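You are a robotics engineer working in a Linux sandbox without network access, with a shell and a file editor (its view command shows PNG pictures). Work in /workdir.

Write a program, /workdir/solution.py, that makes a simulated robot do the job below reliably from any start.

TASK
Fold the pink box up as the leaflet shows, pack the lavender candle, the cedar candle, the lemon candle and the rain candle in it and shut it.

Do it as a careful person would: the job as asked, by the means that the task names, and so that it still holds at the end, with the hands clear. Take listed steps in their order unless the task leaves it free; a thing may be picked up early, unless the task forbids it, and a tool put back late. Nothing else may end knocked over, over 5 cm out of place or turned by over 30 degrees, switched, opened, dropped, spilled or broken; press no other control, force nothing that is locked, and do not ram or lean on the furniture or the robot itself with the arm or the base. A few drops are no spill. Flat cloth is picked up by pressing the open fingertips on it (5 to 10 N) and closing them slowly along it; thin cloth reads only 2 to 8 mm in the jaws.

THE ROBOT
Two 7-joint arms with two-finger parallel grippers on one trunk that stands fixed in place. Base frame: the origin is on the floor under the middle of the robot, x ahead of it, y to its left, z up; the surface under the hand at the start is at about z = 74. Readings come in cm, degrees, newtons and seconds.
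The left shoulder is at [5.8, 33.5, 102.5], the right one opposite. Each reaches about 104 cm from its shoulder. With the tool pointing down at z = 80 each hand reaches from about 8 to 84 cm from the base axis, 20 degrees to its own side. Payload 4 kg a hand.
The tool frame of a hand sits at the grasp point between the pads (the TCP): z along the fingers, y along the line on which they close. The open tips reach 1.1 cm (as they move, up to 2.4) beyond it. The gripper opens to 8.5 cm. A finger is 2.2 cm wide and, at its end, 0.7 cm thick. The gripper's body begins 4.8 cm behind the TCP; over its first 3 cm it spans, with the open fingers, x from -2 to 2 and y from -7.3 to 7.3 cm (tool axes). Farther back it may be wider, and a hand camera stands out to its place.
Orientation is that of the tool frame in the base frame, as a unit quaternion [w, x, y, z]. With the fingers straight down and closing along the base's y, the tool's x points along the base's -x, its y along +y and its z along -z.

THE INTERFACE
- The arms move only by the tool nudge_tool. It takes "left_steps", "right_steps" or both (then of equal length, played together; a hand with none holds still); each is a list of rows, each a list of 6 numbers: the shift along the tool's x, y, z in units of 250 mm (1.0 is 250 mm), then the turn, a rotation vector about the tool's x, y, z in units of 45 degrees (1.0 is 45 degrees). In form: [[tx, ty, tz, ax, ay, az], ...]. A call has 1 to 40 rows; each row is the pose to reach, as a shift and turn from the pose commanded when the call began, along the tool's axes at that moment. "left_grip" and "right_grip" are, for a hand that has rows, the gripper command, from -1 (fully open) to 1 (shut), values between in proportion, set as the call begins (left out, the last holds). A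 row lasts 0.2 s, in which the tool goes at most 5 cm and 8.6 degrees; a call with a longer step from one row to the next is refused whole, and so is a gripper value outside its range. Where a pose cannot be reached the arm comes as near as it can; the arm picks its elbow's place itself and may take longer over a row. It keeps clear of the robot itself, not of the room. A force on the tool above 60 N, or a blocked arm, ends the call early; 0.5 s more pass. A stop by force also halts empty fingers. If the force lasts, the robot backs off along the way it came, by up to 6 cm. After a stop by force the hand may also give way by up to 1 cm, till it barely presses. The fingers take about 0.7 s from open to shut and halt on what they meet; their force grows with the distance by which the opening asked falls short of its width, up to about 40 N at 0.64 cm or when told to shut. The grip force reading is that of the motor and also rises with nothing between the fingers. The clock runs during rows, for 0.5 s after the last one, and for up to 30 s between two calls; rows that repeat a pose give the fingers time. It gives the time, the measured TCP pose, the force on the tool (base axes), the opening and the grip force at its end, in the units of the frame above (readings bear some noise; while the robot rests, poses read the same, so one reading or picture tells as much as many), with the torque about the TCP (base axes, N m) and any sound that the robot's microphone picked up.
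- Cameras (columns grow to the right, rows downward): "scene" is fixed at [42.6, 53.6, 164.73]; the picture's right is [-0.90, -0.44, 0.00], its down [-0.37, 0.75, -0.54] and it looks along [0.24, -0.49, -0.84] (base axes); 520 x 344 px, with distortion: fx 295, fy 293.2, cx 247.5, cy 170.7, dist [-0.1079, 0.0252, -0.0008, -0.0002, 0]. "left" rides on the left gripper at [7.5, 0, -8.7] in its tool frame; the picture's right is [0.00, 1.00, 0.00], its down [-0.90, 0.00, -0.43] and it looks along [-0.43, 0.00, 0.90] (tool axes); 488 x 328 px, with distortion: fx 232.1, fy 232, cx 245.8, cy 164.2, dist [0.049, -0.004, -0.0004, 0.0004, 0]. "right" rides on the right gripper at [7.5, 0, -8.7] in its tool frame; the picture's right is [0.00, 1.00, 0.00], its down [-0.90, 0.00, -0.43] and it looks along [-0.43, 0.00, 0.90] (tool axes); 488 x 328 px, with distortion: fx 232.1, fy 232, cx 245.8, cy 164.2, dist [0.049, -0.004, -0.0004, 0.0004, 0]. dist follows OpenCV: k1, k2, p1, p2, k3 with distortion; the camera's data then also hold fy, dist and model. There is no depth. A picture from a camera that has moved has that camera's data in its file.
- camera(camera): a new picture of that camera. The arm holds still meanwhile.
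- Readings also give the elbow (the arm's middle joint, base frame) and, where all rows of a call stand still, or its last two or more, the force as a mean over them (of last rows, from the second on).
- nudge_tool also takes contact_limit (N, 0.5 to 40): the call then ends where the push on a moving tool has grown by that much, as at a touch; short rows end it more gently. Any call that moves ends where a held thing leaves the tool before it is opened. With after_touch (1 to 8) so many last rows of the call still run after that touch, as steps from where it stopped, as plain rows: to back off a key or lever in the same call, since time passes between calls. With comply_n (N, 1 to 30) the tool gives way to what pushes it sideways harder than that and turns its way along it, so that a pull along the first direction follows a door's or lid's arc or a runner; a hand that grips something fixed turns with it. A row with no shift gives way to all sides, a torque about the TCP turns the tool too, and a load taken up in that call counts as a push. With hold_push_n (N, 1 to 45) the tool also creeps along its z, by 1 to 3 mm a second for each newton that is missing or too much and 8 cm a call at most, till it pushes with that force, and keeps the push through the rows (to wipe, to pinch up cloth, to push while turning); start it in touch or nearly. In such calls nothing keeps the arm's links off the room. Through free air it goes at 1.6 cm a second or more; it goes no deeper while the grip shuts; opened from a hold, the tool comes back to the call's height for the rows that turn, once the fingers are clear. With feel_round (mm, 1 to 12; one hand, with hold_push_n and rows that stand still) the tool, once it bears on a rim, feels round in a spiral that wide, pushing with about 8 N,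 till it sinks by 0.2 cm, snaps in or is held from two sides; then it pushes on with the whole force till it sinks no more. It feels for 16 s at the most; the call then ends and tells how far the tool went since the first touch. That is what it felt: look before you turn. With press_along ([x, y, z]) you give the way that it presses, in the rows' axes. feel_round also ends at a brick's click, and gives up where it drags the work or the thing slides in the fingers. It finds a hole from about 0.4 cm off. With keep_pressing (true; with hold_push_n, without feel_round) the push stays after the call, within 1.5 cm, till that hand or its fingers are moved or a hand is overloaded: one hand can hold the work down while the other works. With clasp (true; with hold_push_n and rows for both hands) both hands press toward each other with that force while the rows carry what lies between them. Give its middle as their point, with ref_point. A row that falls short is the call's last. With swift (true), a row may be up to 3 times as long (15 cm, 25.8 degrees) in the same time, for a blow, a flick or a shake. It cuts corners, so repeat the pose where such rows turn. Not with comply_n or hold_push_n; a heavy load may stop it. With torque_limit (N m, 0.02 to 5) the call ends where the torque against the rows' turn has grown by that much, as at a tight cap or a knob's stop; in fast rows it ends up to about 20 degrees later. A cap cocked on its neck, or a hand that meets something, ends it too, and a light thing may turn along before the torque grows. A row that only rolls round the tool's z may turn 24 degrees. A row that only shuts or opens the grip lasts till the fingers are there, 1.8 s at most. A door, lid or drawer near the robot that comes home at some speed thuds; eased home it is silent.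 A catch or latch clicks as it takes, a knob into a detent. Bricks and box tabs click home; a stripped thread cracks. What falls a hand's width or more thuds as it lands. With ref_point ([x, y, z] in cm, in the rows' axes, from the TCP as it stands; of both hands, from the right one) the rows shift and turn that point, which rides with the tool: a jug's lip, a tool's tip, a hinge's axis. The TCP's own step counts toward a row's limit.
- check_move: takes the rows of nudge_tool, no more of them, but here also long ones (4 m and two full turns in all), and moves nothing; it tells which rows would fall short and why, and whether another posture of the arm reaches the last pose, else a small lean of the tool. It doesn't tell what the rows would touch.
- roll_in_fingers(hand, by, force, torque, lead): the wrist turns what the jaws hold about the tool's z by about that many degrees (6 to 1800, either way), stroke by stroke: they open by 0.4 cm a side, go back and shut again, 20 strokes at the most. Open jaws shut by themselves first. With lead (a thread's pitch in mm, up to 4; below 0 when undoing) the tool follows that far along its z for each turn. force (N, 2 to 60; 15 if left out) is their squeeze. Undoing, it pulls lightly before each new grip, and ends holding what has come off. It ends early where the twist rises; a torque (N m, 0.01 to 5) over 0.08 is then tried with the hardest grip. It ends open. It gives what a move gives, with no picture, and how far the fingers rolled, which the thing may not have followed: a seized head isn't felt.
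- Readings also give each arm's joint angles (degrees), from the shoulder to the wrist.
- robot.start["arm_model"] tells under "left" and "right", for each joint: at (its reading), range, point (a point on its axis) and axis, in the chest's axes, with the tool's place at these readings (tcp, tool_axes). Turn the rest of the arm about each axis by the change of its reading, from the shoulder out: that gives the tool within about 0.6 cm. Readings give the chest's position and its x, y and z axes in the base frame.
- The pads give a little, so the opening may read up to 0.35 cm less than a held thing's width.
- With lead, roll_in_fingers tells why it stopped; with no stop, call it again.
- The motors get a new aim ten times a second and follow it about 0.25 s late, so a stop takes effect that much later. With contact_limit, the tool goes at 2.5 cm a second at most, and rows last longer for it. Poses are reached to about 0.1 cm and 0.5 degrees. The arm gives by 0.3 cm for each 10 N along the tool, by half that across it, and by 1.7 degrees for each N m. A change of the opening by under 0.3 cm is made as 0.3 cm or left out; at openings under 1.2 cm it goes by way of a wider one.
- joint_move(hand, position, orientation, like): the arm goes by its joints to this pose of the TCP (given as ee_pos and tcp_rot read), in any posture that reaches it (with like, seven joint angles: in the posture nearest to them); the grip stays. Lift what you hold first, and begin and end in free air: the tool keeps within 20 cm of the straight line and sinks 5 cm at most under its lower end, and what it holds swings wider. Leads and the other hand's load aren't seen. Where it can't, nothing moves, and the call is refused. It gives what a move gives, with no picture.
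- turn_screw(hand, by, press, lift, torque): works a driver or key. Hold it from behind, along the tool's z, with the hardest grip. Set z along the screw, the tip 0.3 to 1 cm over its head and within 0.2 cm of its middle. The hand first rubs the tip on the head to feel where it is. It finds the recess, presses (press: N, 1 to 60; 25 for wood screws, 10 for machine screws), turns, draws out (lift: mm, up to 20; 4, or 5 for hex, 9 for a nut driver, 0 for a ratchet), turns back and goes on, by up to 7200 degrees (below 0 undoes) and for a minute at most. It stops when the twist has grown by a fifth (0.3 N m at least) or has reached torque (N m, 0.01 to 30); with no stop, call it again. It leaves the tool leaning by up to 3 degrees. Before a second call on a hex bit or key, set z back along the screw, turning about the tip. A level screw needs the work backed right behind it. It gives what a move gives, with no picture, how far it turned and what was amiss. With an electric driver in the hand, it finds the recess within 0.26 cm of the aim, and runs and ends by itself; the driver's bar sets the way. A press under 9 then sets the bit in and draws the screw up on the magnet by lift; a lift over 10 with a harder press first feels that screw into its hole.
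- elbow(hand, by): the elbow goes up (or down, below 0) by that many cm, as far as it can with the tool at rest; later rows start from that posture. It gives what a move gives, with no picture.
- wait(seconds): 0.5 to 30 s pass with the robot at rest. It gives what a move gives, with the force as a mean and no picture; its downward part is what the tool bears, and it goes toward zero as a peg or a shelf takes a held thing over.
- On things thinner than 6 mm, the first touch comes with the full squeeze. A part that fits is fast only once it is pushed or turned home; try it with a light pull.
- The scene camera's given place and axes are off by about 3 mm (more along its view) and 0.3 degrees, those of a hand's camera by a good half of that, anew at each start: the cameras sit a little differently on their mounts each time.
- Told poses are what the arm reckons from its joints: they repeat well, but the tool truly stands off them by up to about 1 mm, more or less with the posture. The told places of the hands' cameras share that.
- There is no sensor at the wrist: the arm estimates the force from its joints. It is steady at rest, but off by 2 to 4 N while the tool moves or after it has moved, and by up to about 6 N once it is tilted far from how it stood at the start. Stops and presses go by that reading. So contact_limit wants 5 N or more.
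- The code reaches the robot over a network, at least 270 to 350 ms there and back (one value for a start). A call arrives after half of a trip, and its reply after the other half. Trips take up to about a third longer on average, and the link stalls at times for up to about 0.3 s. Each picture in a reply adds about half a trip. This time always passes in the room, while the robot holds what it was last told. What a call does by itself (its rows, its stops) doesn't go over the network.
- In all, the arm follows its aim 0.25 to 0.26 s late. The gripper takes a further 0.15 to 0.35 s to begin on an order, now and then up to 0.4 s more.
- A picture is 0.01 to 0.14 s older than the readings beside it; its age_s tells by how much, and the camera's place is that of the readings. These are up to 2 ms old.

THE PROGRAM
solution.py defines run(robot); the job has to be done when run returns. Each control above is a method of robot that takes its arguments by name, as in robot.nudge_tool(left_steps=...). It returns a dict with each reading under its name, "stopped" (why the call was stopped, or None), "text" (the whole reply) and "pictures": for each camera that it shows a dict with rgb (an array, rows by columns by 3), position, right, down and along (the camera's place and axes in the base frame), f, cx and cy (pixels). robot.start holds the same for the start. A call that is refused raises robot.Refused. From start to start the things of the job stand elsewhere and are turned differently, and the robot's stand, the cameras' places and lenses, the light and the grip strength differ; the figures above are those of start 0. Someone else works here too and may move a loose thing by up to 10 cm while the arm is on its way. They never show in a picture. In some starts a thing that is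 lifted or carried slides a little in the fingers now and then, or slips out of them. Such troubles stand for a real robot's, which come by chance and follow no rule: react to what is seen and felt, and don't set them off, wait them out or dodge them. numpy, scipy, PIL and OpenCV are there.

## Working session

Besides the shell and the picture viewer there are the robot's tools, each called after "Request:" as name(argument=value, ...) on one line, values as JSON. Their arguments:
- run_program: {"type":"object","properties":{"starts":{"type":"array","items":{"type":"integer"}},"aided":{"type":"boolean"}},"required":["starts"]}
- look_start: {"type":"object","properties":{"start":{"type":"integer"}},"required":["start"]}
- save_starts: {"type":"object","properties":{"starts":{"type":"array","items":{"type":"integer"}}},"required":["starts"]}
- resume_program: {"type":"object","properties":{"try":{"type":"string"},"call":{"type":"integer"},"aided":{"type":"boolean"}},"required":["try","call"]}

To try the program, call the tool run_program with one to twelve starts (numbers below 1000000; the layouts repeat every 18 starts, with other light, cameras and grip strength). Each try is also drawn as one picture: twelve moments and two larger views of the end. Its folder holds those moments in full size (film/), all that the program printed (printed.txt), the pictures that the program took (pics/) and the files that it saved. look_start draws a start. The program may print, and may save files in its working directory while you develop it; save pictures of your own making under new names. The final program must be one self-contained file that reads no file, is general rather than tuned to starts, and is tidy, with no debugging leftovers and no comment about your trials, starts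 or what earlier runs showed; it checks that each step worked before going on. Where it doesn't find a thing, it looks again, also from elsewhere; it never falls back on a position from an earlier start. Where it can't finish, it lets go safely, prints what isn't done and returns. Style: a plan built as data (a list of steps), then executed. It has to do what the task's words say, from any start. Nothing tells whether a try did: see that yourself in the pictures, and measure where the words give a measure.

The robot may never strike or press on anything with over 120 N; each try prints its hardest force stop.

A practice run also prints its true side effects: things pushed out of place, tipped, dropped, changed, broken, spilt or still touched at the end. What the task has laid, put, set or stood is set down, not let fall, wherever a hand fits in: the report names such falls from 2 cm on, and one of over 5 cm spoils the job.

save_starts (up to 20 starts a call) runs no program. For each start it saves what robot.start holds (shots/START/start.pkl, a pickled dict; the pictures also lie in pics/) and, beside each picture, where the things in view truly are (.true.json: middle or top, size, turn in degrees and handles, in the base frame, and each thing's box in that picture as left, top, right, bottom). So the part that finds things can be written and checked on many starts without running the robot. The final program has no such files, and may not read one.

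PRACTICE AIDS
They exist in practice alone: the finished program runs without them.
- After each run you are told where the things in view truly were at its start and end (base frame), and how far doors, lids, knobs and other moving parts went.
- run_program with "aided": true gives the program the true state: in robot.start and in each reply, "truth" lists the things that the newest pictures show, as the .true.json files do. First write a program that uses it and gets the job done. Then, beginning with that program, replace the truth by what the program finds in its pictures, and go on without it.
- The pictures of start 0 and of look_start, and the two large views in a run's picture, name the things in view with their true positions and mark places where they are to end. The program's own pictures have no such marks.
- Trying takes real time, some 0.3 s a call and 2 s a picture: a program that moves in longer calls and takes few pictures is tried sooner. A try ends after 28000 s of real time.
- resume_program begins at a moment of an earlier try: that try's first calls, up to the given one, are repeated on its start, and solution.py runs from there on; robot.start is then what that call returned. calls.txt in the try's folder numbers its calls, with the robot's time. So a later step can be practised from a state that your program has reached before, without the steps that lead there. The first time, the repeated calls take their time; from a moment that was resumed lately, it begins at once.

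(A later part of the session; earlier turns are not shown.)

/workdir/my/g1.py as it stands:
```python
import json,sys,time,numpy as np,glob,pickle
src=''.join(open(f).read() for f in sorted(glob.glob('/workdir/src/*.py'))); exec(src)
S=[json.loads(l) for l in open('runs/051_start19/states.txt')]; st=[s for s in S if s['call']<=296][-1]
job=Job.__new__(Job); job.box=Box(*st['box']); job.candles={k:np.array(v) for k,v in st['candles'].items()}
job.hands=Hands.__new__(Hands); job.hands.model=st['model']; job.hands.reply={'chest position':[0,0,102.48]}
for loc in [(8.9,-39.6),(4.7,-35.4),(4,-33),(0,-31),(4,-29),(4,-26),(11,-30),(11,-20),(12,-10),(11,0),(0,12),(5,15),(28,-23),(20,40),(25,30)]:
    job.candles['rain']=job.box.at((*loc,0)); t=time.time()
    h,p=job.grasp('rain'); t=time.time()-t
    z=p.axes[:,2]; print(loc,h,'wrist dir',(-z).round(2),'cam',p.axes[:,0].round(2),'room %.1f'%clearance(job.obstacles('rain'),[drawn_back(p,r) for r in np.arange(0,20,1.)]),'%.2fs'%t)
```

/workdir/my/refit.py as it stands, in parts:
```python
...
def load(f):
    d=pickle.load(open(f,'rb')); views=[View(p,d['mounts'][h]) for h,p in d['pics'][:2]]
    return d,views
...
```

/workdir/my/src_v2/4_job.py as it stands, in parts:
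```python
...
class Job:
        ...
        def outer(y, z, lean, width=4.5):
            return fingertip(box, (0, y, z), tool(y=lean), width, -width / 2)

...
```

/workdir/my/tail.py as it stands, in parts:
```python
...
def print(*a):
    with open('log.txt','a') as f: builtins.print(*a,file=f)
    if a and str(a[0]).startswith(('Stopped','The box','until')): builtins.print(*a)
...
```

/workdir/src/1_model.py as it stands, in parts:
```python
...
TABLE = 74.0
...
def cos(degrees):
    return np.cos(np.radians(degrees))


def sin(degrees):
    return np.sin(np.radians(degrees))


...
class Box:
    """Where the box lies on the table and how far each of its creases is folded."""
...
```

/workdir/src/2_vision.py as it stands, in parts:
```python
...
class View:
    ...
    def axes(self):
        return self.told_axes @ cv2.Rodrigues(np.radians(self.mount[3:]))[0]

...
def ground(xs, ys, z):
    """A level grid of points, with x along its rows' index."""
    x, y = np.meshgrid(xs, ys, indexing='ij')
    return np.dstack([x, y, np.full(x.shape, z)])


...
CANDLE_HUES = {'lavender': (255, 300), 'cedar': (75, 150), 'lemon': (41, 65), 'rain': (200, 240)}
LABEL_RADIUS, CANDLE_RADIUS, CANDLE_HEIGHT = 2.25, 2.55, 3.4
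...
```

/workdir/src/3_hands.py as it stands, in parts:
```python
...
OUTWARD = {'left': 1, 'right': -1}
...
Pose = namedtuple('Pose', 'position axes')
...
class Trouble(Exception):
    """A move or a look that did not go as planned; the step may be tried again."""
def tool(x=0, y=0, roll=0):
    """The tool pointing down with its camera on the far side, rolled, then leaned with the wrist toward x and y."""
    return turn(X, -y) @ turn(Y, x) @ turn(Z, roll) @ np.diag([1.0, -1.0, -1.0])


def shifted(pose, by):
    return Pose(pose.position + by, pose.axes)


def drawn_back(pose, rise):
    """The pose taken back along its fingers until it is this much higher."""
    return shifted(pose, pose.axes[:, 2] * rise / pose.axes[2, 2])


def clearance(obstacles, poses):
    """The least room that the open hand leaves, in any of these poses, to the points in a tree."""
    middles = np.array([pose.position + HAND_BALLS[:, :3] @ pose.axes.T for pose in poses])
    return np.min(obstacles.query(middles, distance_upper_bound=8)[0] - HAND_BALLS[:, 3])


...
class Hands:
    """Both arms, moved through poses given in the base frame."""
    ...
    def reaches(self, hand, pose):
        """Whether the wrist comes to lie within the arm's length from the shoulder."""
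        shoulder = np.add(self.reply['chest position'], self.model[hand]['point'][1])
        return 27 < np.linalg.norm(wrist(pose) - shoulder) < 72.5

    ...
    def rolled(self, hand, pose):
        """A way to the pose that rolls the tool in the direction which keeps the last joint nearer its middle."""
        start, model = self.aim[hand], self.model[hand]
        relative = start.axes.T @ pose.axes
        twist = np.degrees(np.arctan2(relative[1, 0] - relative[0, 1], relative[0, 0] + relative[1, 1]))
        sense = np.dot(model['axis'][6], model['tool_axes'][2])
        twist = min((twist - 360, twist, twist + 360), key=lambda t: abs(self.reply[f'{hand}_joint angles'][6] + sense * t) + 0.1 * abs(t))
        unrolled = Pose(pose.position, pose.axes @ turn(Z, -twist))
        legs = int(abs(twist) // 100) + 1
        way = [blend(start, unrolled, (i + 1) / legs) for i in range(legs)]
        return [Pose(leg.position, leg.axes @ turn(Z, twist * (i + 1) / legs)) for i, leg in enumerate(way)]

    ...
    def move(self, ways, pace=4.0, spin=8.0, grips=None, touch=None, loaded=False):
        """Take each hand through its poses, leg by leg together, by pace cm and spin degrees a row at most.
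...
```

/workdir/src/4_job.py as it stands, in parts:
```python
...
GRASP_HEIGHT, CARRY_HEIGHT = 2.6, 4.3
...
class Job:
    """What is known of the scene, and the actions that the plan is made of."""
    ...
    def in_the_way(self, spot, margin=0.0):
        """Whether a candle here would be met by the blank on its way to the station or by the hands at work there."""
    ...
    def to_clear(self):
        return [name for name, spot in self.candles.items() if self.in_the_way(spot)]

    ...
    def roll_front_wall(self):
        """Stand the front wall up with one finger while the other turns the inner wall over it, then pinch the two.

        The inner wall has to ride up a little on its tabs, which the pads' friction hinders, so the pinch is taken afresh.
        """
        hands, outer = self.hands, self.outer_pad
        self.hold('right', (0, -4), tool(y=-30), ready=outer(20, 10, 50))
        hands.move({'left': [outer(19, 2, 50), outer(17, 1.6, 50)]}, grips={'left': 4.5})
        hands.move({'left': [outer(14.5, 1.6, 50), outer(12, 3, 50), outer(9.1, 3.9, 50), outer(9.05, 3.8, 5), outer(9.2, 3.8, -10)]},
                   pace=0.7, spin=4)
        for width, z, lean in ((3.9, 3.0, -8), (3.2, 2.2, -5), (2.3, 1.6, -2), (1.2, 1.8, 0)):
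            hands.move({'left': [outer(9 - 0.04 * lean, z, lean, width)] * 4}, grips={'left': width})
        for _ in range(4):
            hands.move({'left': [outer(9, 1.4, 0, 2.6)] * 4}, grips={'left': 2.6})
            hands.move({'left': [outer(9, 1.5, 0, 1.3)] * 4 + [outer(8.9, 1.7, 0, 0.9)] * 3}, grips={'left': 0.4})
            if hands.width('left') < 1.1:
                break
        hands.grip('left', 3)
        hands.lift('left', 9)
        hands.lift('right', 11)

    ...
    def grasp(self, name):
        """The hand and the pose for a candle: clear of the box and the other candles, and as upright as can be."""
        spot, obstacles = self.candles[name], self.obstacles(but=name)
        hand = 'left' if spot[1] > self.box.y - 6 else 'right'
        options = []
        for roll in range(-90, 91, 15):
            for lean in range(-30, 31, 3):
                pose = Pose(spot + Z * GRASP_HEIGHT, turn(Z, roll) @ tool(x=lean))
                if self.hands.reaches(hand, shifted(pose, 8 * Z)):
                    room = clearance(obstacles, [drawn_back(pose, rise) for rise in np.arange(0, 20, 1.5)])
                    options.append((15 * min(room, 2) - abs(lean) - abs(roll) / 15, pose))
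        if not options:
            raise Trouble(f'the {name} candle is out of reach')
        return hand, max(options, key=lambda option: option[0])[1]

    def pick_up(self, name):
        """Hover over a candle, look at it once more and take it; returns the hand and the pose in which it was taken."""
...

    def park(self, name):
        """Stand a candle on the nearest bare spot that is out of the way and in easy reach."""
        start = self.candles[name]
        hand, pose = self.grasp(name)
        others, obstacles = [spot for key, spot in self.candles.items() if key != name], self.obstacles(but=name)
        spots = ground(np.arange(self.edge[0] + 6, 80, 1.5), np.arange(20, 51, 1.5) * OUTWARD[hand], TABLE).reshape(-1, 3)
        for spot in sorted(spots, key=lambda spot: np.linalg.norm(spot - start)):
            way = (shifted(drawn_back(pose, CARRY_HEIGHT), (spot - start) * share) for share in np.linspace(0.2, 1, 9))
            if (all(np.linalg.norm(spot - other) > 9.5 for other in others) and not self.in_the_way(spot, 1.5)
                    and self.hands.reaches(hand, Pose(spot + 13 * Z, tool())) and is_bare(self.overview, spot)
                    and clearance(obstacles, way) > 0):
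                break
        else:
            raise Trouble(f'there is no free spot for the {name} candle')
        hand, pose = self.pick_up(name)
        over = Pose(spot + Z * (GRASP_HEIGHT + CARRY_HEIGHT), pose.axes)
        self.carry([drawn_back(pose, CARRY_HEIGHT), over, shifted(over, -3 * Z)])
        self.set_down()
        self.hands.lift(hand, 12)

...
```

View /workdir/my/z.png

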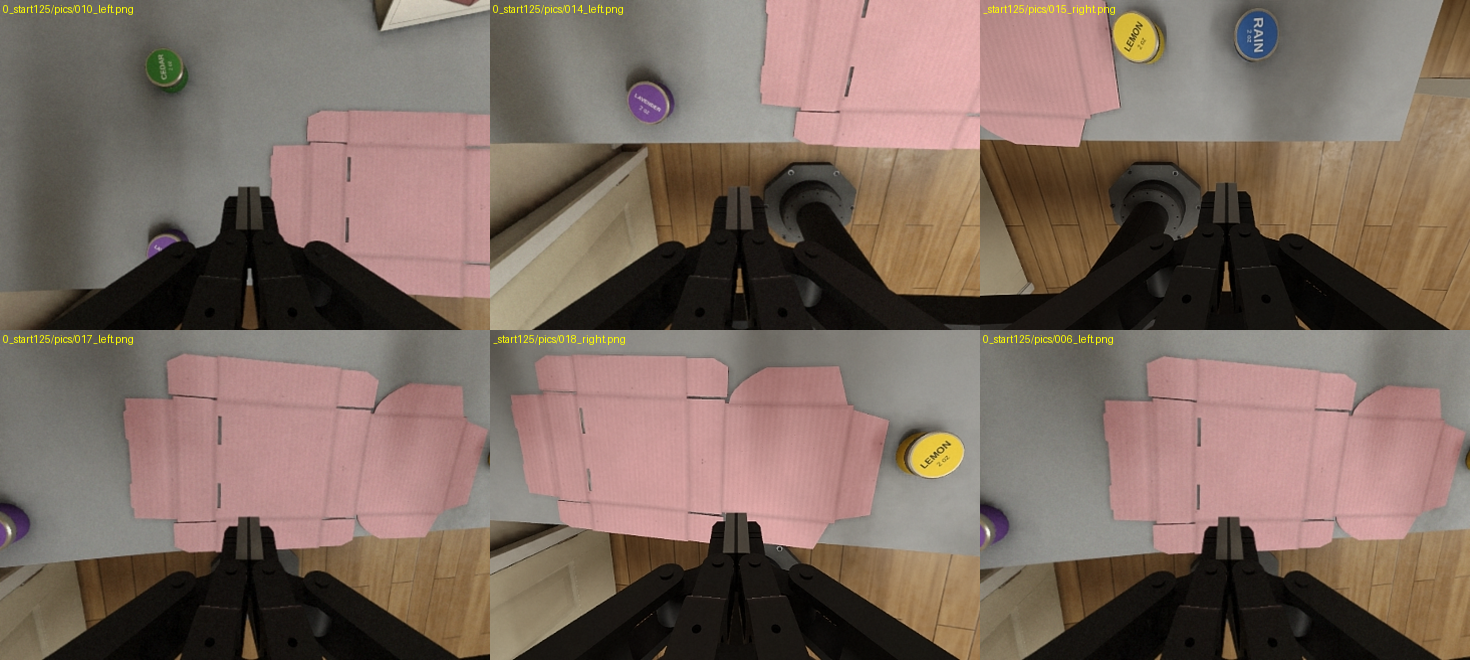

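```bash
cd /workdir && cp -r src my/src_v3 && python3 - <<'E'
p='src/4_job.py'; s=open(p).read()
a=s.index('    def park(self, name):'); b=s.index("        hand, pose = self.pick_up(name)\n        over = ")
new='''    def parking_spot(self, name):
        """The nearest bare spot that is out of the way and in easy reach; a crowded or outlying one only at need."""
        start, obstacles = self.candles[name], self.obstacles(but=name)
        hand, pose = self.grasp(name)
        spots = ground(np.arange(self.edge[0] + 6, 80), np.arange(20, 60) * OUTWARD[hand], TABLE).reshape(-1, 3)
        spacing = obstacles.query(spots + Z * CANDLE_HEIGHT)[0] - CANDLE_RADIUS
        cost = np.linalg.norm(spots - start, axis=1) + 10 * np.maximum(0, 4.4 - spacing) + 5 * np.maximum(0, abs(spots[:, 1]) - 51)
        for spot in (spots[i] for i in np.argsort(cost) if spacing[i] > 1.8):
            if self.in_the_way(spot, 1.5) or not self.hands.reaches(hand, Pose(spot + 13 * Z, tool())):
                continue
            way = [shifted(drawn_back(pose, CARRY_HEIGHT), (spot - start) * share) for share in np.linspace(0.2, 1, 9)]
            if clearance(obstacles, way + [shifted(pose, spot - start)]) > 0 and is_bare(self.overview, spot):
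                return spot
        raise Trouble(f'there is no free spot for the {name} candle')

    def park(self, name):
        spot = self.parking_spot(name)
'''
open(p,'w').write(s[:a]+new+s[b:])
E
cat > my/mc.py <<'E'
import json,sys,time,numpy as np,glob,pickle
from multiprocessing import Pool
src=''.join(open(f).read() for f in sorted(glob.glob('/workdir/src/*.py'))); exec(src)
st0=pickle.load(open('shots/0/start.pkl','rb'))
L={}
for s in range(18):
    T={}
    for f in glob.glob(f'shots/{s}/pics/*.true.json'):
        d=json.load(open(f))
        for t in (d if isinstance(d,list) else d.get('things',[])): T[t['name']]=t
    L[s]=T
def is_bare(v,spot): return -60<spot[1]<60
S=[json.loads(l) for l in open('runs/051_start19/states.txt')]; stp=[s for s in S if s['call']<=296][-1]
def one(a):
    s,seed=a; rng=np.random.default_rng(seed); T=L[s]
    job=Job.__new__(Job); job.overview=[]
    b=T['pink box']; job.box=Box(*b['centre'][:2],(b['yaw']+360)%360-180)
    job.candles={n:np.r_[T[n+' candle']['centre'][:2],TABLE] if n+' candle' in T else np.array([63,-36,TABLE]) for n in CANDLE_HUES}
    e=53.5 if min(v[0] for v in job.candles.values())>56.5 else 48.5
    job.edge=np.array([e,0.])
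    job.hands=Hands.__new__(Hands); job.hands.model=st0['arm_model']; job.hands.reply={'chest position':[0,0,102.48]}
    def jog(n):
        for _ in range(50):
            ang=rng.uniform(0,360); p=job.candles[n]+rng.uniform(4,10)*np.array([cos(ang),sin(ang),0])
            if p[0]>e+4 and abs(p[1])<60 and job.obstacles(n).query(p+Z)[0]>3.6: job.candles[n]=p; return
    out=[]; tmax=0
    def park(n):
        nonlocal tmax
        t=time.process_time(); spot=job.parking_spot(n); tmax=max(tmax,time.process_time()-t)
        job.candles[n]=spot; out.append((n[:3],spot[:2].round().tolist(),round(min(np.linalg.norm(spot-o) for k,o in job.candles.items() if k!=n and 1) if len(job.candles)>1 else 99,1)))
    try:
        for _ in range(9):
            c=job.to_clear()
            if not c: break
            if seed and rng.random()<0.35: jog(c[0]); continue
            park(c[0])
        job.box=Box(e+10.3,rng.uniform(-1.5,1.5),0,stp['box'][3])
        for n in CANDLE_HUES:
            if seed and rng.random()<0.35: jog(n)
            h,p=job.grasp(n)
            if p.axes[2,2]>-cos(4):
                park(n); h,p=job.grasp(n)
                if p.axes[2,2]>-cos(4): return s,seed,'still leaned '+n,out,tmax
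            del job.candles[n]
    except Trouble as t: return s,seed,str(t)+str({k:v[:2].round().tolist() for k,v in job.candles.items()}),out,tmax
    return s,seed,None,out,tmax
if __name__=='__main__':
    R=Pool().map(one,[(s,k*18+s if k else 0) for s in range(18) for k in range(int(sys.argv[1]))])
    for r in R:
        if r[2] or (r[1]==0 and len(sys.argv)>2): print(r[:4])
    print(len(R),sum(r[2] is not None for r in R),'tmax',max(r[4] for r in R))
    A=[o for r in R for o in r[3]]; print('parks',len(A),'max y',max(o[1][1] for o in A),'min y',min(o[1][1] for o in A),'spacing<9',sum(o[2]<9 for o in A),min(o[2] for o in A),'|y|>52',sum(abs(o[1][1])>52 for o in A))
E
nproc; time python3 my/mc.py 30 v
```

```text
2
(0, 0, None, [('lem', [64.0, -42.0], np.float64(14.7)), ('rai', [74.0, -42.0], np.float64(11.0))])
(1, 0, None, [('lav', [70.0, 29.0], np.float64(11.7)), ('lem', [76.0, -46.0], np.float64(9.6))])
(2, 0, None, [('lem', [68.0, -42.0], np.float64(12.7)), ('rai', [74.0, -50.0], np.float64(10.0))])
(3, 0, None, [('lem', [74.0, -42.0], np.float64(13.6)), ('ced', [76.0, 30.0], np.float64(61.6)), ('rai', [76.0, -42.0], 99)])
(3, 453, "the cedar candle is out of reach{'cedar': [95.0, 30.0], 'lemon': [78.0, -42.0], 'rain': [83.0, -31.0]}", [])
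(4, 0, None, [('lav', [64.0, 30.0], np.float64(10.2)), ('ced', [54.0, 38.0], np.float64(12.8)), ('lem', [58.0, -42.0], np.float64(14.1))])
(5, 0, None, [('lav', [60.0, 38.0], np.float64(13.4)), ('lem', [76.0, -45.0], np.float64(9.6))])
(6, 0, None, [('lem', [64.0, -42.0], np.float64(18.1)), ('rai', [74.0, -42.0], np.float64(10.0))])
(7, 0, None, [('lav', [56.0, 38.0], np.float64(11.8)), ('lem', [76.0, -42.0], np.float64(13.9)), ('rai', [62.0, -42.0], np.float64(13.0))])
(8, 0, None, [('lav', [68.0, 41.0], np.float64(10.2)), ('lem', [72.0, -42.0], np.float64(11.1)), ('rai', [64.0, -47.0], np.float64(9.4)), ('ced', [76.0, 45.0], np.float64(87.1))])
(9, 0, None, [('ced', [54.0, 43.0], np.float64(9.6)), ('lem', [76.0, -42.0], np.float64(12.8)), ('rai', [66.0, -42.0], np.float64(10.0))])
(10, 0, None, [('ced', [70.0, 27.0], np.float64(17.1)), ('lem', [64.0, -45.0], np.float64(18.3)), ('lav', [76.0, 34.0], np.float64(9.9)), ('rai', [76.0, -46.0], 99)])
(10, 100, "the lavender candle is out of reach{'lavender': [94.0, 24.0], 'cedar': [70.0, 27.0], 'lemon': [64.0, -45.0], 'rain': [83.0, -48.0]}", [('ced', [70.0, 27.0], np.float64(17.1)), ('lem', [64.0, -45.0], np.float64(18.3))])
(11, 0, None, [('lav', [70.0, 31.0], np.float64(10.0)), ('rai', [72.0, -42.0], np.float64(15.1)), ('lem', [70.0, -51.0], np.float64(9.5))])
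(12, 0, None, [('lem', [58.0, -42.0], np.float64(34.3)), ('rai', [76.0, -42.0], 99)])
(13, 0, None, [('lem', [64.0, -42.0], np.float64(18.2)), ('lav', [76.0, 32.0], np.float64(16.5)), ('rai', [76.0, -46.0], 99)])
(14, 0, None, [('lav', [74.0, 41.0], np.float64(10.5)), ('lem', [64.0, -42.0], np.float64(15.7)), ('rai', [76.0, -42.0], np.float64(12.0))])
(15, 0, None, [('lav', [54.0, 38.0], np.float64(14.7)), ('rai', [58.0, -46.0], np.float64(28.2)), ('lem', [76.0, -42.0], np.float64(17.5))])
(16, 0, None, [('lem', [58.0, -42.0], np.float64(14.7)), ('rai', [68.0, -42.0], np.float64(10.0)), ('lav', [76.0, 42.0], np.float64(13.6))])
(17, 0, None, [('lem', [76.0, -43.0], np.float64(9.6)), ('rai', [66.0, -42.0], np.float64(10.0)), ('ced', [76.0, 46.0], np.float64(88.6))])
540 2 tmax 0.08472237000000149
parks 1414 max y 50.0 min y -51.0 spacing<9 2 7.5 |y|>52 0
real	1m54.712s
user	3m41.257s
sys	0m0.242s
```

```bash
cd /workdir && python3 - <<'E'
p='src/4_job.py'; s=open(p).read()
s=s.replace("for lean in range(-30, 31, 3):","for lean in range(-42, 31, 3):")
s=s.replace("""        hands.move({'left': [outer(14.5, 1.6, 50), outer(12, 3, 50), outer(9.1, 3.9, 50), outer(9.05, 3.8, 5), outer(9.2, 3.8, -10)]},
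                   pace=0.7, spin=4)
""","""        upright = [(14.5, 1.6, 50), (12, 3, 50), (9.1, 3.9, 50), (9.05, 3.8, 5), (9.2, 3.8, -10)]
        hands.move({'left': [outer(*place) for place in upright]}, pace=0.7, spin=4)
""")
open(p,'w').write(s)
p='src/3_hands.py'; s=open(p).read()
s=s.replace("""        twist = min((twist - 360, twist, twist + 360), key=lambda t: abs(self.reply[f'{hand}_joint angles'][6] + sense * t) + 0.1 * abs(t))
""","""        last_joint = self.reply[f'{hand}_joint angles'][6]
        twist = min((twist - 360, twist, twist + 360), key=lambda t: abs(last_joint + sense * t) + 0.1 * abs(t))
""")
open(p,'w').write(s)
E
python3 my/build.py final; awk 'length>132{print FILENAME": "FNR": "length}' solution.py; python3 -m pyflakes solution.py 2>&1 | head; diff my/final_v3.py solution.py; python3 my/g1.py
```

```text
python3.13: No module named pyflakes
608c608,609
<         twist = min((twist - 360, twist, twist + 360), key=lambda t: abs(self.reply[f'{hand}_joint angles'][6] + sense * t) + 0.1 * abs(t))
---
>         last_joint = self.reply[f'{hand}_joint angles'][6]
>         twist = min((twist - 360, twist, twist + 360), key=lambda t: abs(last_joint + sense * t) + 0.1 * abs(t))
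1014,1015c1015,1016
<         hands.move({'left': [outer(14.5, 1.6, 50), outer(12, 3, 50), outer(9.1, 3.9, 50), outer(9.05, 3.8, 5), outer(9.2, 3.8, -10)]},
<                    pace=0.7, spin=4)
---
>         upright = [(14.5, 1.6, 50), (12, 3, 50), (9.1, 3.9, 50), (9.05, 3.8, 5), (9.2, 3.8, -10)]
>         hands.move({'left': [outer(*place) for place in upright]}, pace=0.7, spin=4)
1106c1107
<             for lean in range(-30, 31, 3):
---
>             for lean in range(-42, 31, 3):
1162,1164c1163,1165
<     def park(self, name):
<         """Stand a candle on the nearest bare spot that is out of the way and in easy reach."""
<         start = self.candles[name]
---
>     def parking_spot(self, name):
>         """The nearest bare spot that is out of the way and in easy reach; a crowded or outlying one only at need."""
>         start, obstacles = self.candles[name], self.obstacles(but=name)
1166,1175c1167,1179
<         others, obstacles = [spot for key, spot in self.candles.items() if key != name], self.obstacles(but=name)
<         spots = ground(np.arange(self.edge[0] + 6, 80, 1.5), np.arange(20, 51, 1.5) * OUTWARD[hand], TABLE).reshape(-1, 3)
<         for spot in sorted(spots, key=lambda spot: np.linalg.norm(spot - start)):
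<             way = (shifted(drawn_back(pose, CARRY_HEIGHT), (spot - start) * share) for share in np.linspace(0.2, 1, 9))
<             if (all(np.linalg.norm(spot - other) > 9.5 for other in others) and not self.in_the_way(spot, 1.5)
<                     and self.hands.reaches(hand, Pose(spot + 13 * Z, tool())) and is_bare(self.overview, spot)
<                     and clearance(obstacles, way) > 0):
<                 break
<         else:
<             raise Trouble(f'there is no free spot for the {name} candle')
---
>         spots = ground(np.arange(self.edge[0] + 6, 80), np.arange(20, 60) * OUTWARD[hand], TABLE).reshape(-1, 3)
>         spacing = obstacles.query(spots + Z * CANDLE_HEIGHT)[0] - CANDLE_RADIUS
>         cost = np.linalg.norm(spots - start, axis=1) + 10 * np.maximum(0, 4.4 - spacing) + 5 * np.maximum(0, abs(spots[:, 1]) - 51)
>         for spot in (spots[i] for i in np.argsort(cost) if spacing[i] > 1.8):
>             if self.in_the_way(spot, 1.5) or not self.hands.reaches(hand, Pose(spot + 13 * Z, tool())):
>                 continue
>             way = [shifted(drawn_back(pose, CARRY_HEIGHT), (spot - start) * share) for share in np.linspace(0.2, 1, 9)]
>             if clearance(obstacles, way + [shifted(pose, spot - start)]) > 0 and is_bare(self.overview, spot):
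>                 return spot
>         raise Trouble(f'there is no free spot for the {name} candle')
> 
>     def park(self, name):
>         spot = self.parking_spot(name)
(8.9, -39.6) right wrist dir [-0. -0.  1.] cam [1. 0. 0.] room 4.5 0.08s
(4.7, -35.4) right wrist dir [-0. -0.  1.] cam [ 0.5  -0.87  0.  ] room 2.7 0.09s
(4, -33) right wrist dir [ 0.04 -0.15  0.99] cam [ 0.26 -0.95 -0.16] room 2.1 0.09s
(0, -31) right wrist dir [ 0.   -0.31  0.95] cam [ 0.   -0.95 -0.31] room 2.0 0.10s
(4, -29) right wrist dir [ 0.   -0.5   0.87] cam [ 0.   -0.87 -0.5 ] room 2.2 0.10s
(4, -26) right wrist dir [-0.03  0.1   0.99] cam [ 0.26 -0.96  0.1 ] room -1.0 0.10s
(11, -30) right wrist dir [ 0.14 -0.08  0.99] cam [ 0.86 -0.49 -0.16] room 2.1 0.08s
(11, -20) right wrist dir [ 0.16 -0.    0.99] cam [ 0.99  0.   -0.16] room 0.9 0.09s
(12, -10) right wrist dir [-0. -0.  1.] cam [1. 0. 0.] room 2.2 0.08s
(11, 0) left wrist dir [-0.05 -0.    1.  ] cam [1.   0.   0.05] room 1.1 0.07s
(0, 12) left wrist dir [-0. -0.  1.] cam [ 0. -1.  0.] room 1.7 0.12s
(5, 15) left wrist dir [-0. -0.  1.] cam [ 0.5  -0.87  0.  ] room 2.2 0.10s
(28, -23) right wrist dir [-0.36 -0.    0.93] cam [0.93 0.   0.36] room inf 0.03s
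(20, 40) left wrist dir [-0.1  -0.    0.99] cam [0.99 0.   0.1 ] room inf 0.05s
(25, 30) left wrist dir [-0.26 -0.    0.97] cam [0.97 0.   0.26] room inf 0.04s
```

Request:
run_program(starts=[125,216,217,218,219,220,221,222,223,224,225,226])

```text
start 125: the program ran to its end; ended at 877 s after 368 calls; force stops 0; side effects: none; picture: runs/061_start125/film.png
truly, at the start (base frame, cm): pink box middle [65.7, 13.0, 74.1], turned 178.0 degrees; lavender candle middle [59.4, 47.1, 75.7], turned -123.0 degrees; pink box inside top [65.7, 12.9, 74.3], turned 178.0 degrees; cedar candle middle [84.6, 47.2, 75.7], turned 8.0 degrees; lemon candle middle [66.3, -25.4, 75.7], turned -37.0 degrees; rain candle middle [66.6, -39.3, 75.7], turned -177.0 degrees; pink box right lid wing middle [55.1, -8.8, 74.1], turned to 0.0 degrees (shut 90.0, open 0.0); pink box lid flap middle [64.3, -19.1, 74.1], turned to 0.0 degrees (shut 90.0, open 0.0); pink box lid middle [64.8, -8.9, 74.1], turned to 0.0 degrees (shut 90.0, open 0.0); pink box right back ear middle [54.6, 2.3, 74.1], turned to 0.0 degrees (shut 90.0, open 0.0); pink box right front ear middle [55.5, 24.7, 74.1], turned to -0.0 degrees (shut 90.0, open 0.0); pink box back wall middle [65.2, 1.8, 74.1], turned to -0.0 degrees (shut 90.0, open 0.0); pink box left lid wing middle [74.4, -9.6, 74.1], turned to 0.0 degrees (shut 90.0, open 0.0); pink box right side middle [55.0, 13.5, 74.1], turned to -0.0 degrees (shut 90.0, open 0.0); pink box front wall middle [66.2, 24.3, 74.1], turned to -0.0 degrees (shut 90.0, open 0.0); pink box wall top middle [66.3, 27.1, 74.1], turned to -0.0 degrees (shut 90.0, open 0.0)
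truly, at the end (base frame, cm): pink box middle [63.8, 1.0, 74.1], turned -180.0 degrees; pink box wall top middle [63.8, 9.3, 79.3], turned to 85.2 degrees (shut 90.0, open 0.0); pink box lid middle [63.8, 0.4, 79.3], turned to 90.3 degrees (shut 90.0, open 0.0); pink box lid flap middle [63.8, 8.6, 77.3], turned to 89.6 degrees (shut 90.0, open 0.0); pink box inner wall middle [63.8, 8.9, 76.8], turned to 93.9 degrees (shut 90.0, open 0.0); pink box front wall middle [63.8, 9.7, 76.7], turned to 89.4 degrees (shut 90.0, open 0.0); pink box left lid wing middle [71.5, 0.8, 77.4], turned to 90.8 degrees (shut 90.0, open 0.0); pink box right lid wing middle [56.1, 0.7, 77.4], turned to 89.3 degrees (shut 90.0, open 0.0); pink box left side middle [72.0, 1.0, 76.7], turned to 89.2 degrees (shut 90.0, open 0.0); pink box back wall middle [63.9, -7.7, 76.7], turned to 89.1 degrees (shut 90.0, open 0.0); pink box right side middle [55.6, 0.9, 76.7], turned to 89.2 degrees (shut 90.0, open 0.0); pink box left back ear middle [69.2, -7.3, 76.7], turned to 89.5 degrees (shut 90.0, open 0.0); leaflet middle [103.5, -2.8, 87.3], turned -81.0 degrees
truly, parts that move: pink box right lid wing turns from 90 (shut) to 0 (open) degrees: 0 at the start, 0 to 169.9 on the way, 89.3 at the end; pink box lid flap turns from 90 (shut) to 0 (open) degrees: 0 at the start, 0 to 109.8 on the way, 89.6 at the end; pink box lid turns from 90 (shut) to 0 (open) degrees: 0 at the start, -0.1 to 90.3 on the way, 90.3 at the end; pink box right back ear turns from 90 (shut) to 0 (open) degrees: 0 at the start, -71 to 167 on the way, 89.5 at the end; pink box right front ear turns from 90 (shut) to 0 (open) degrees: -0 at the start, -71 to 166.6 on the way, 89.6 at the end; pink box back wall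 turns from 90 (shut) to 0 (open) degrees: -0 at the start, -0.1 to 90.5 on the way, 89.1 at the end; pink box left lid wing turns from 90 (shut) to 0 (open) degrees: 0 at the start, 0 to 172 on the way, 90.8 at the end; pink box right side turns from 90 (shut) to 0 (open) degrees: -0 at the start, -0 to 159.1 on the way, 89.2 at the end
The box is folded, packed and shut.

start 216: the program ran to its end; ended at 807 s after 341 calls; force stops 0; side effects: none; picture: runs/061_start216/film.png
truly, at the start (base frame, cm): pink box middle [66.9, 6.4, 74.1], turned -179.0 degrees; lavender candle middle [66.6, 41.9, 75.7], turned 0.0 degrees; pink box inside top [66.9, 6.3, 74.3], turned -179.0 degrees; cedar candle middle [58.1, 38.6, 75.7], turned -152.0 degrees; lemon candle middle [62.7, -34.8, 75.7], turned -153.0 degrees; rain candle middle [74.3, -32.1, 75.7], turned 71.0 degrees; pink box right lid wing middle [57.5, -15.9, 74.1], turned to 0.0 degrees (shut 90.0, open 0.0); pink box right back ear middle [56.3, -4.8, 74.1], turned to 0.0 degrees (shut 90.0, open 0.0); pink box lid middle [67.2, -15.5, 74.1], turned to 0.0 degrees (shut 90.0, open 0.0); pink box lid flap middle [67.3, -25.7, 74.1], turned to 0.0 degrees (shut 90.0, open 0.0); pink box right front ear middle [56.1, 17.6, 74.1], turned to -0.0 degrees (shut 90.0, open 0.0); pink box back wall middle [67.0, -4.8, 74.1], turned to -0.0 degrees (shut 90.0, open 0.0); pink box right side middle [56.2, 6.3, 74.1], turned to -0.0 degrees (shut 90.0, open 0.0); pink box inner wall middle [66.7, 23.4, 74.1], turned to -0.0 degrees (shut 90.0, open 0.0); pink box left lid wing middle [76.8, -15.7, 74.1], turned to 0.0 degrees (shut 90.0, open 0.0); pink box wall top middle [66.8,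 20.6, 74.1], turned to -0.0 degrees (shut 90.0, open 0.0)
truly, at the end (base frame, cm): pink box middle [59.1, 1.0, 74.1], turned -180.0 degrees; pink box wall top middle [59.0, 9.4, 79.3], turned to 86.0 degrees (shut 90.0, open 0.0); pink box lid middle [59.1, 0.5, 79.3], turned to 90.5 degrees (shut 90.0, open 0.0); pink box lid flap middle [59.0, 8.6, 77.2], turned to 89.4 degrees (shut 90.0, open 0.0); pink box inner wall middle [59.0, 9.0, 76.8], turned to 93.2 degrees (shut 90.0, open 0.0); pink box front wall middle [59.0, 9.7, 76.7], turned to 89.4 degrees (shut 90.0, open 0.0); pink box left lid wing middle [66.7, 0.8, 77.3], turned to 90.7 degrees (shut 90.0, open 0.0); pink box left side middle [67.3, 1.1, 76.7], turned to 89.2 degrees (shut 90.0, open 0.0); pink box back wall middle [59.1, -7.7, 76.7], turned to 89.2 degrees (shut 90.0, open 0.0); pink box right lid wing middle [51.3, 0.8, 77.3], turned to 88.7 degrees (shut 90.0, open 0.0); pink box left back ear middle [64.4, -7.3, 76.7], turned to 89.9 degrees (shut 90.0, open 0.0); pink box right side middle [50.9, 1.0, 76.7], turned to 89.2 degrees (shut 90.0, open 0.0); leaflet middle [95.1, -6.4, 87.3], turned -90.0 degrees
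truly, parts that move: pink box right lid wing turns from 90 (shut) to 0 (open) degrees: 0 at the start, 0 to 169.7 on the way, 88.7 at the end; pink box right back ear turns from 90 (shut) to 0 (open) degrees: 0 at the start, -70.8 to 167.5 on the way, 89.5 at the end; pink box lid turns from 90 (shut) to 0 (open) degrees: 0 at the start, -2.2 to 90.5 on the way, 90.5 at the end; pink box lid flap turns from 90 (shut) to 0 (open) degrees: 0 at the start, 0 to 108.9 on the way, 89.4 at the end; pink box right front ear turns from 90 (shut) to 0 (open) degrees: -0 at the start, -70.8 to 166.9 on the way, 89.6 at the end; pink box back wall turns from 90 (shut) to 0 (open) degrees: -0 at the start, -0.1 to 90.5 on the way, 89.2 at the end; pink box right side turns from 90 (shut) to 0 (open) degrees: -0 at the start, -0 to 159 on the way, 89.2 at the end; pink box inner wall turns from 90 (shut) to 0 (open) degrees: -0 at the start, -0 to 103.9 on the way, 93.2 at the end
The box is folded, packed and shut.

start 217: the program ran to its end; ended at 811 s after 339 calls; force stops 0; side effects: none; picture: runs/061_start217/film.png
truly, at the start (base frame, cm): pink box middle [64.4, -0.4, 74.1], turned 170.0 degrees; lavender candle middle [66.2, 28.5, 75.7], turned 82.0 degrees; pink box inside top [64.3, -0.5, 74.3], turned 170.0 degrees; cedar candle middle [63.3, 38.9, 75.7], turned 65.0 degrees; lemon candle middle [83.5, -35.9, 75.7], turned 74.0 degrees; rain candle middle [67.9, -40.1, 75.7], turned 178.0 degrees; pink box right front ear middle [55.8, 12.6, 74.1], turned to -0.0 degrees (shut 90.0, open 0.0); pink box right side middle [53.8, 1.5, 74.1], turned to -0.0 degrees (shut 90.0, open 0.0); pink box wall top middle [66.8, 13.5, 74.1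], turned to -0.0 degrees (shut 90.0, open 0.0); pink box front wall middle [66.3, 10.7, 74.1], turned to -0.0 degrees (shut 90.0, open 0.0); pink box right lid wing middle [50.9, -20.6, 74.1], turned to 0.0 degrees (shut 90.0, open 0.0); pink box inner wall middle [67.3, 16.3, 74.1], turned to -0.0 degrees (shut 90.0, open 0.0); pink box lid middle [60.5, -21.9, 74.1], turned to 0.0 degrees (shut 90.0, open 0.0); pink box right back ear middle [51.9, -9.5, 74.1], turned to 0.0 degrees (shut 90.0, open 0.0); pink box lid flap middle [58.7, -32.0, 74.1], turned to 0.0 degrees (shut 90.0, open 0.0); pink box back wall middle [62.4, -11.4, 74.1], turned to -0.0 degrees (shut 90.0, open 0.0)
truly, at the end (base frame, cm): pink box middle [58.9, -0.1, 74.1], turned -180.0 degrees; pink box wall top middle [58.9, 8.2, 79.3], turned to 84.9 degrees (shut 90.0, open 0.0); pink box lid middle [58.9, -0.9, 79.3], turned to 91.9 degrees (shut 90.0, open 0.0); pink box lid flap middle [58.9, 7.4, 77.3], turned to 87.7 degrees (shut 90.0, open 0.0); pink box inner wall middle [58.9, 7.8, 76.8], turned to 94.3 degrees (shut 90.0, open 0.0); pink box front wall middle [58.9, 8.5, 76.7], turned to 89.5 degrees (shut 90.0, open 0.0); pink box left lid wing middle [66.7, -0.5, 77.4], turned to 89.8 degrees (shut 90.0, open 0.0); pink box left side middle [67.1, -0.1, 76.7], turned to 89.2 degrees (shut 90.0, open 0.0); pink box back wall middle [59.0, -8.9, 76.7], turned to 87.5 degrees (shut 90.0, open 0.0); pink box right lid wing middle [51.4, -0.5, 77.4], turned to 93.8 degrees (shut 90.0, open 0.0); pink box right side middle [50.8, -0.2, 76.7], turned to 89.2 degrees (shut 90.0, open 0.0); leaflet middle [95.9, -3.1, 87.3], turned -80.0 degrees
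truly, parts that move: pink box right front ear turns from 90 (shut) to 0 (open) degrees: -0 at the start, -68.6 to 166.8 on the way, 89.6 at the end; pink box right side turns from 90 (shut) to 0 (open) degrees: -0 at the start, -0 to 158.8 on the way, 89.2 at the end; pink box wall top turns from 90 (shut) to 0 (open) degrees: -0 at the start, -0.1 to 102.5 on the way, 84.9 at the end; pink box front wall turns from 90 (shut) to 0 (open) degrees: -0 at the start, -0.1 to 90.4 on the way, 89.5 at the end; pink box right lid wing turns from 90 (shut) to 0 (open) degrees: 0 at the start, 0 to 171.1 on the way, 93.8 at the end; pink box inner wall turns from 90 (shut) to 0 (open) degrees: -0 at the start, -0 to 109.4 on the way, 94.3 at the end; pink box lid turns from 90 (shut) to 0 (open) degrees: 0 at the start, -0.1 to 91.9 on the way, 91.9 at the end; pink box right back ear turns from 90 (shut) to 0 (open) degrees: 0 at the start, -68.6 to 167.4 on the way, 89.5 at the end
The box is folded, packed and shut.

start 218: the program ran to its end; ended at 862 s after 355 calls; force stops 0; side effects: none; picture: runs/061_start218/film.png
truly, at the start (base frame, cm): pink box middle [65.8, 8.0, 74.1], turned 178.0 degrees; lavender candle middle [60.5, 39.2, 75.7], turned -101.0 degrees; pink box inside top [65.8, 7.8, 74.3], turned 178.0 degrees; cedar candle middle [71.0, 46.7, 75.7], turned 2.0 degrees; lemon candle middle [68.3, -36.7, 75.7], turned 93.0 degrees; rain candle middle [79.5, -35.6, 75.7], turned 77.0 degrees; pink box right lid wing middle [55.4, -13.9, 74.1], turned to 0.0 degrees (shut 90.0, open 0.0); pink box right back ear middle [54.8, -2.8, 74.1], turned to 0.0 degrees (shut 90.0, open 0.0); pink box lid middle [65.1, -13.9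, 74.1], turned to 0.0 degrees (shut 90.0, open 0.0); pink box right front ear middle [55.5, 19.6, 74.1], turned to -0.0 degrees (shut 90.0, open 0.0); pink box back wall middle [65.5, -3.2, 74.1], turned to -0.0 degrees (shut 90.0, open 0.0); pink box lid flap middle [64.8, -24.2, 74.1], turned to 0.0 degrees (shut 90.0, open 0.0); pink box right side middle [55.1, 8.3, 74.1], turned to -0.0 degrees (shut 90.0, open 0.0); pink box wall top middle [66.3, 22.1, 74.1], turned to -0.0 degrees (shut 90.0, open 0.0); pink box front wall middle [66.2, 19.2, 74.1], turned to -0.0 degrees (shut 90.0, open 0.0); pink box left lid wing middle [74.8, -14.6, 74.1], turned to 0.0 degrees (shut 90.0, open 0.0)
truly, at the end (base frame, cm): pink box middle [63.8, 0.8, 74.1], turned 180.0 degrees; pink box wall top middle [63.8, 9.2, 79.3], turned to 85.1 degrees (shut 90.0, open 0.0); pink box lid middle [63.8, 0.1, 79.3], turned to 92.1 degrees (shut 90.0, open 0.0); pink box lid flap middle [63.8, 8.4, 77.3], turned to 87.6 degrees (shut 90.0, open 0.0); pink box inner wall middle [63.8, 8.8, 76.8], turned to 94.1 degrees (shut 90.0, open 0.0); pink box front wall middle [63.8, 9.5, 76.7], turned to 89.5 degrees (shut 90.0, open 0.0); pink box left lid wing middle [71.4, 0.4, 77.3], turned to 90.8 degrees (shut 90.0, open 0.0); pink box right lid wing middle [56.0, 0.5, 77.3], turned to 88.9 degrees (shut 90.0, open 0.0); pink box left side middle [71.9, 0.8, 76.7], turned to 89.2 degrees (shut 90.0, open 0.0); pink box right side middle [55.6, 0.9, 76.7], turned to 89.2 degrees (shut 90.0, open 0.0); pink box back wall middle [63.7, -7.9, 76.7], turned to 87.5 degrees (shut 90.0, open 0.0); pink box left back ear middle [69.0, -7.5, 76.7], turned to 89.6 degrees (shut 90.0, open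 0.0); leaflet middle [103.8, -1.3, 87.3], turned -110.0 degrees
truly, parts that move: pink box right lid wing turns from 90 (shut) to 0 (open) degrees: 0 at the start, 0 to 169.2 on the way, 88.9 at the end; pink box right back ear turns from 90 (shut) to 0 (open) degrees: 0 at the start, -69.2 to 170 on the way, 89.4 at the end; pink box lid turns from 90 (shut) to 0 (open) degrees: 0 at the start, -0.5 to 92.1 on the way, 92.1 at the end; pink box right front ear turns from 90 (shut) to 0 (open) degrees: -0 at the start, -69.2 to 167.4 on the way, 89.6 at the end; pink box back wall turns from 90 (shut) to 0 (open) degrees: -0 at the start, -0.1 to 90.5 on the way, 87.5 at the end; pink box lid flap turns from 90 (shut) to 0 (open) degrees: 0 at the start, 0 to 108.9 on the way, 87.6 at the end; pink box right side turns from 90 (shut) to 0 (open) degrees: -0 at the start, -0 to 158.6 on the way, 89.2 at the end; pink box wall top turns from 90 (shut) to 0 (open) degrees: -0 at the start, -0 to 106.6 on the way, 85.1 at the end
move the candles out of the way: the lemon candle is not in the jaws
The box is folded, packed and shut.

start 219: the program ran to its end; ended at 977 s after 418 calls; force stops 0; side effects: none; picture: runs/061_start219/film.png
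truly, at the start (base frame, cm): pink box middle [66.5, 3.5, 74.1], turned 168.0 degrees; lavender candle middle [69.1, 36.0, 75.7], turned 100.0 degrees; pink box inside top [66.5, 3.3, 74.3], turned 168.0 degrees; cedar candle middle [85.8, 29.5, 75.7], turned -109.0 degrees; lemon candle middle [74.7, -33.9, 75.7], turned -125.0 degrees; rain candle middle [82.9, -31.3, 75.7], turned -11.0 degrees; pink box right front ear middle [58.4, 16.7, 74.1], turned to -0.0 degrees (shut 90.0, open 0.0); pink box right side middle [56.0, 5.7, 74.1], turned to -0.0 degrees (shut 90.0, open 0.0); pink box wall top middle [69.5, 17.3, 74.1], turned to -0.0 degrees (shut 90.0, open 0.0); pink box inner wall middle [70.1, 20.0, 74.1], turned to -0.0 degrees (shut 90.0, open 0.0); pink box front wall middle [68.9, 14.4, 74.1], turned to -0.0 degrees (shut 90.0, open 0.0); pink box right back ear middle [53.7, -5.2, 74.1], turned to 0.0 degrees (shut 90.0, open 0.0); pink box left front ear middle [79.3, 12.2, 74.1], turned to -0.0 degrees (shut 90.0, open 0.0); pink box back wall middle [64.1, -7.5, 74.1], turned to -0.0 degrees (shut 90.0, open 0.0); pink box left side middle [77.0, 1.2, 74.1], turned to -0.0 degrees (shut 90.0, open 0.0)
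truly, at the end (base frame, cm): pink box middle [63.6, 0.3, 74.1], turned 180.0 degrees; pink box wall top middle [63.7, 8.7, 79.3], turned to 84.9 degrees (shut 90.0, open 0.0); pink box lid middle [63.6, -0.3, 79.3], turned to 91.4 degrees (shut 90.0, open 0.0); pink box lid flap middle [63.7, 7.9, 77.2], turned to 88.4 degrees (shut 90.0, open 0.0); pink box inner wall middle [63.7, 8.3, 76.8], turned to 94.3 degrees (shut 90.0, open 0.0); pink box front wall middle [63.7, 9.0, 76.7], turned to 89.5 degrees (shut 90.0, open 0.0); pink box left lid wing middle [71.3, 0.0, 77.3], turned to 91.8 degrees (shut 90.0, open 0.0); pink box right lid wing middle [55.9, 0.1, 77.3], turned to 89.0 degrees (shut 90.0, open 0.0); pink box left side middle [71.8, 0.3, 76.7], turned to 89.2 degrees (shut 90.0, open 0.0); pink box right side middle [55.5, 0.4, 76.7], turned to 89.2 degrees (shut 90.0, open 0.0); pink box back wall middle [63.6, -8.4, 76.7], turned to 88.3 degrees (shut 90.0, open 0.0); pink box left back ear middle [68.9, -8.0, 76.7], turned to 90.1 degrees (shut 90.0, open 0.0); leaflet middle [105.8, 7.7, 87.3], turned -75.0 degrees
truly, parts that move: pink box right front ear turns from 90 (shut) to 0 (open) degrees: -0 at the start, -68.7 to 168.5 on the way, 89.6 at the end; pink box right side turns from 90 (shut) to 0 (open) degrees: -0 at the start, -0 to 158.6 on the way, 89.2 at the end; pink box wall top turns from 90 (shut) to 0 (open) degrees: -0 at the start, -0 to 111.3 on the way, 84.9 at the end; pink box inner wall turns from 90 (shut) to 0 (open) degrees: -0 at the start, -0 to 109.2 on the way, 94.3 at the end; pink box front wall turns from 90 (shut) to 0 (open) degrees: -0 at the start, -0 to 90.5 on the way, 89.5 at the end; pink box right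 back ear turns from 90 (shut) to 0 (open) degrees: 0 at the start, -68.7 to 167.1 on the way, 89.5 at the end; pink box left front ear turns from 90 (shut) to 0 (open) degrees: -0 at the start, -37.4 to 168.7 on the way, 89.6 at the end; pink box back wall turns from 90 (shut) to 0 (open) degrees: -0 at the start, -0 to 90.5 on the way, 88.3 at the end
pack the cedar candle: the cedar candle is not in the jaws
The box is folded, packed and shut.

start 220: the program ran to its end; ended at 865 s after 362 calls; force stops 0; side effects: none; picture: runs/061_start220/film.png
truly, at the start (base frame, cm): pink box middle [66.2, 3.5, 74.2], turned -172.0 degrees; lavender candle middle [53.6, 21.9, 75.7], turned 134.0 degrees; pink box inside top [66.2, 3.4, 74.3], turned -172.0 degrees; cedar candle middle [54.4, 31.2, 75.7], turned 59.0 degrees; lemon candle middle [51.6, -37.6, 75.7], turned 8.0 degrees; rain candle middle [72.6, -42.1, 75.7], turned 3.0 degrees; pink box right lid wing middle [59.6, -19.8, 74.1], turned to 0.0 degrees (shut 90.0, open 0.0); pink box right back ear middle [57.1, -9.0, 74.2], turned to 0.0 degrees (shut 90.0, open 0.0); pink box lid middle [69.2, -18.2, 74.1], turned to 0.0 degrees (shut 90.0, open 0.0); pink box right front ear middle [54.1, 13.2, 74.2], turned to 0.0 degrees (shut 90.0, open 0.0); pink box back wall middle [67.7, -7.6, 74.2], turned to -0.0 degrees (shut 90.0, open 0.0); pink box lid flap middle [70.5, -28.3, 74.2], turned to 0.0 degrees (shut 90.0, open 0.0); pink box right side middle [55.6, 2.1, 74.2], turned to 0.0 degrees (shut 90.0, open 0.0); pink box wall top middle [64.3, 17.5, 74.1], turned to 0.0 degrees (shut 90.0, open 0.0); pink box inner wall middle [63.9, 20.3, 74.1], turned to 0.0 degrees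 (shut 90.0, open 0.0); pink box front wall middle [64.7, 14.7, 74.1], turned to -0.0 degrees (shut 90.0, open 0.0)
truly, at the end (base frame, cm): pink box middle [58.9, 0.6, 74.1], turned 179.0 degrees; pink box wall top middle [59.0, 8.9, 79.3], turned to 86.7 degrees (shut 90.0, open 0.0); pink box lid middle [58.9, 0.0, 79.3], turned to 90.5 degrees (shut 90.0, open 0.0); pink box lid flap middle [59.0, 8.2, 77.3], turned to 89.4 degrees (shut 90.0, open 0.0); pink box inner wall middle [59.0, 8.6, 76.8], turned to 92.5 degrees (shut 90.0, open 0.0); pink box front wall middle [59.0, 9.3, 76.7], turned to 89.4 degrees (shut 90.0, open 0.0); pink box left lid wing middle [66.5, 0.3, 77.4], turned to 91.2 degrees (shut 90.0, open 0.0); pink box left side middle [67.1, 0.5, 76.7], turned to 89.2 degrees (shut 90.0, open 0.0); pink box back wall middle [58.8, -8.1, 76.7], turned to 88.9 degrees (shut 90.0, open 0.0); pink box right lid wing middle [51.1, 0.4, 77.4], turned to 87.8 degrees (shut 90.0, open 0.0); pink box left back ear middle [64.1, -7.8, 76.7], turned to 89.5 degrees (shut 90.0, open 0.0); pink box right side middle [50.7, 0.7, 76.7], turned to 89.3 degrees (shut 90.0, open 0.0); leaflet middle [99.7, 5.0, 87.3], turned -80.0 degrees
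truly, parts that move: pink box right lid wing turns from 90 (shut) to 0 (open) degrees: 0 at the start, 0 to 167.2 on the way, 87.8 at the end; pink box right back ear turns from 90 (shut) to 0 (open) degrees: 0 at the start, -70 to 167.2 on the way, 90.1 at the end; pink box lid turns from 90 (shut) to 0 (open) degrees: 0 at the start, -0.3 to 90.5 on the way, 90.5 at the end; pink box right front ear turns from 90 (shut) to 0 (open) degrees: 0 at the start, -70 to 167.3 on the way, 89.6 at the end; pink box back wall turns from 90 (shut) to 0 (open) degrees: -0 at the start, -0.1 to 90.5 on the way, 88.9 at the end; pink box lid flap turns from 90 (shut) to 0 (open) degrees: 0 at the start, 0 to 109 on the way, 89.4 at the end; pink box right side turns from 90 (shut) to 0 (open) degrees: 0 at the start, 0 to 158.7 on the way, 89.3 at the end; pink box wall top turns from 90 (shut) to 0 (open) degrees: 0 at the start, 0 to 103.7 on the way, 86.7 at the end
move the candles out of the way: stopped in row 4 (left hand): the held thing left the tool; the commanded pose is now the measured one
The box is folded, packed and shut.

start 221: the program ran to its end; ended at 863 s after 361 calls; force stops 0; side effects: none; picture: runs/061_start221/film.png
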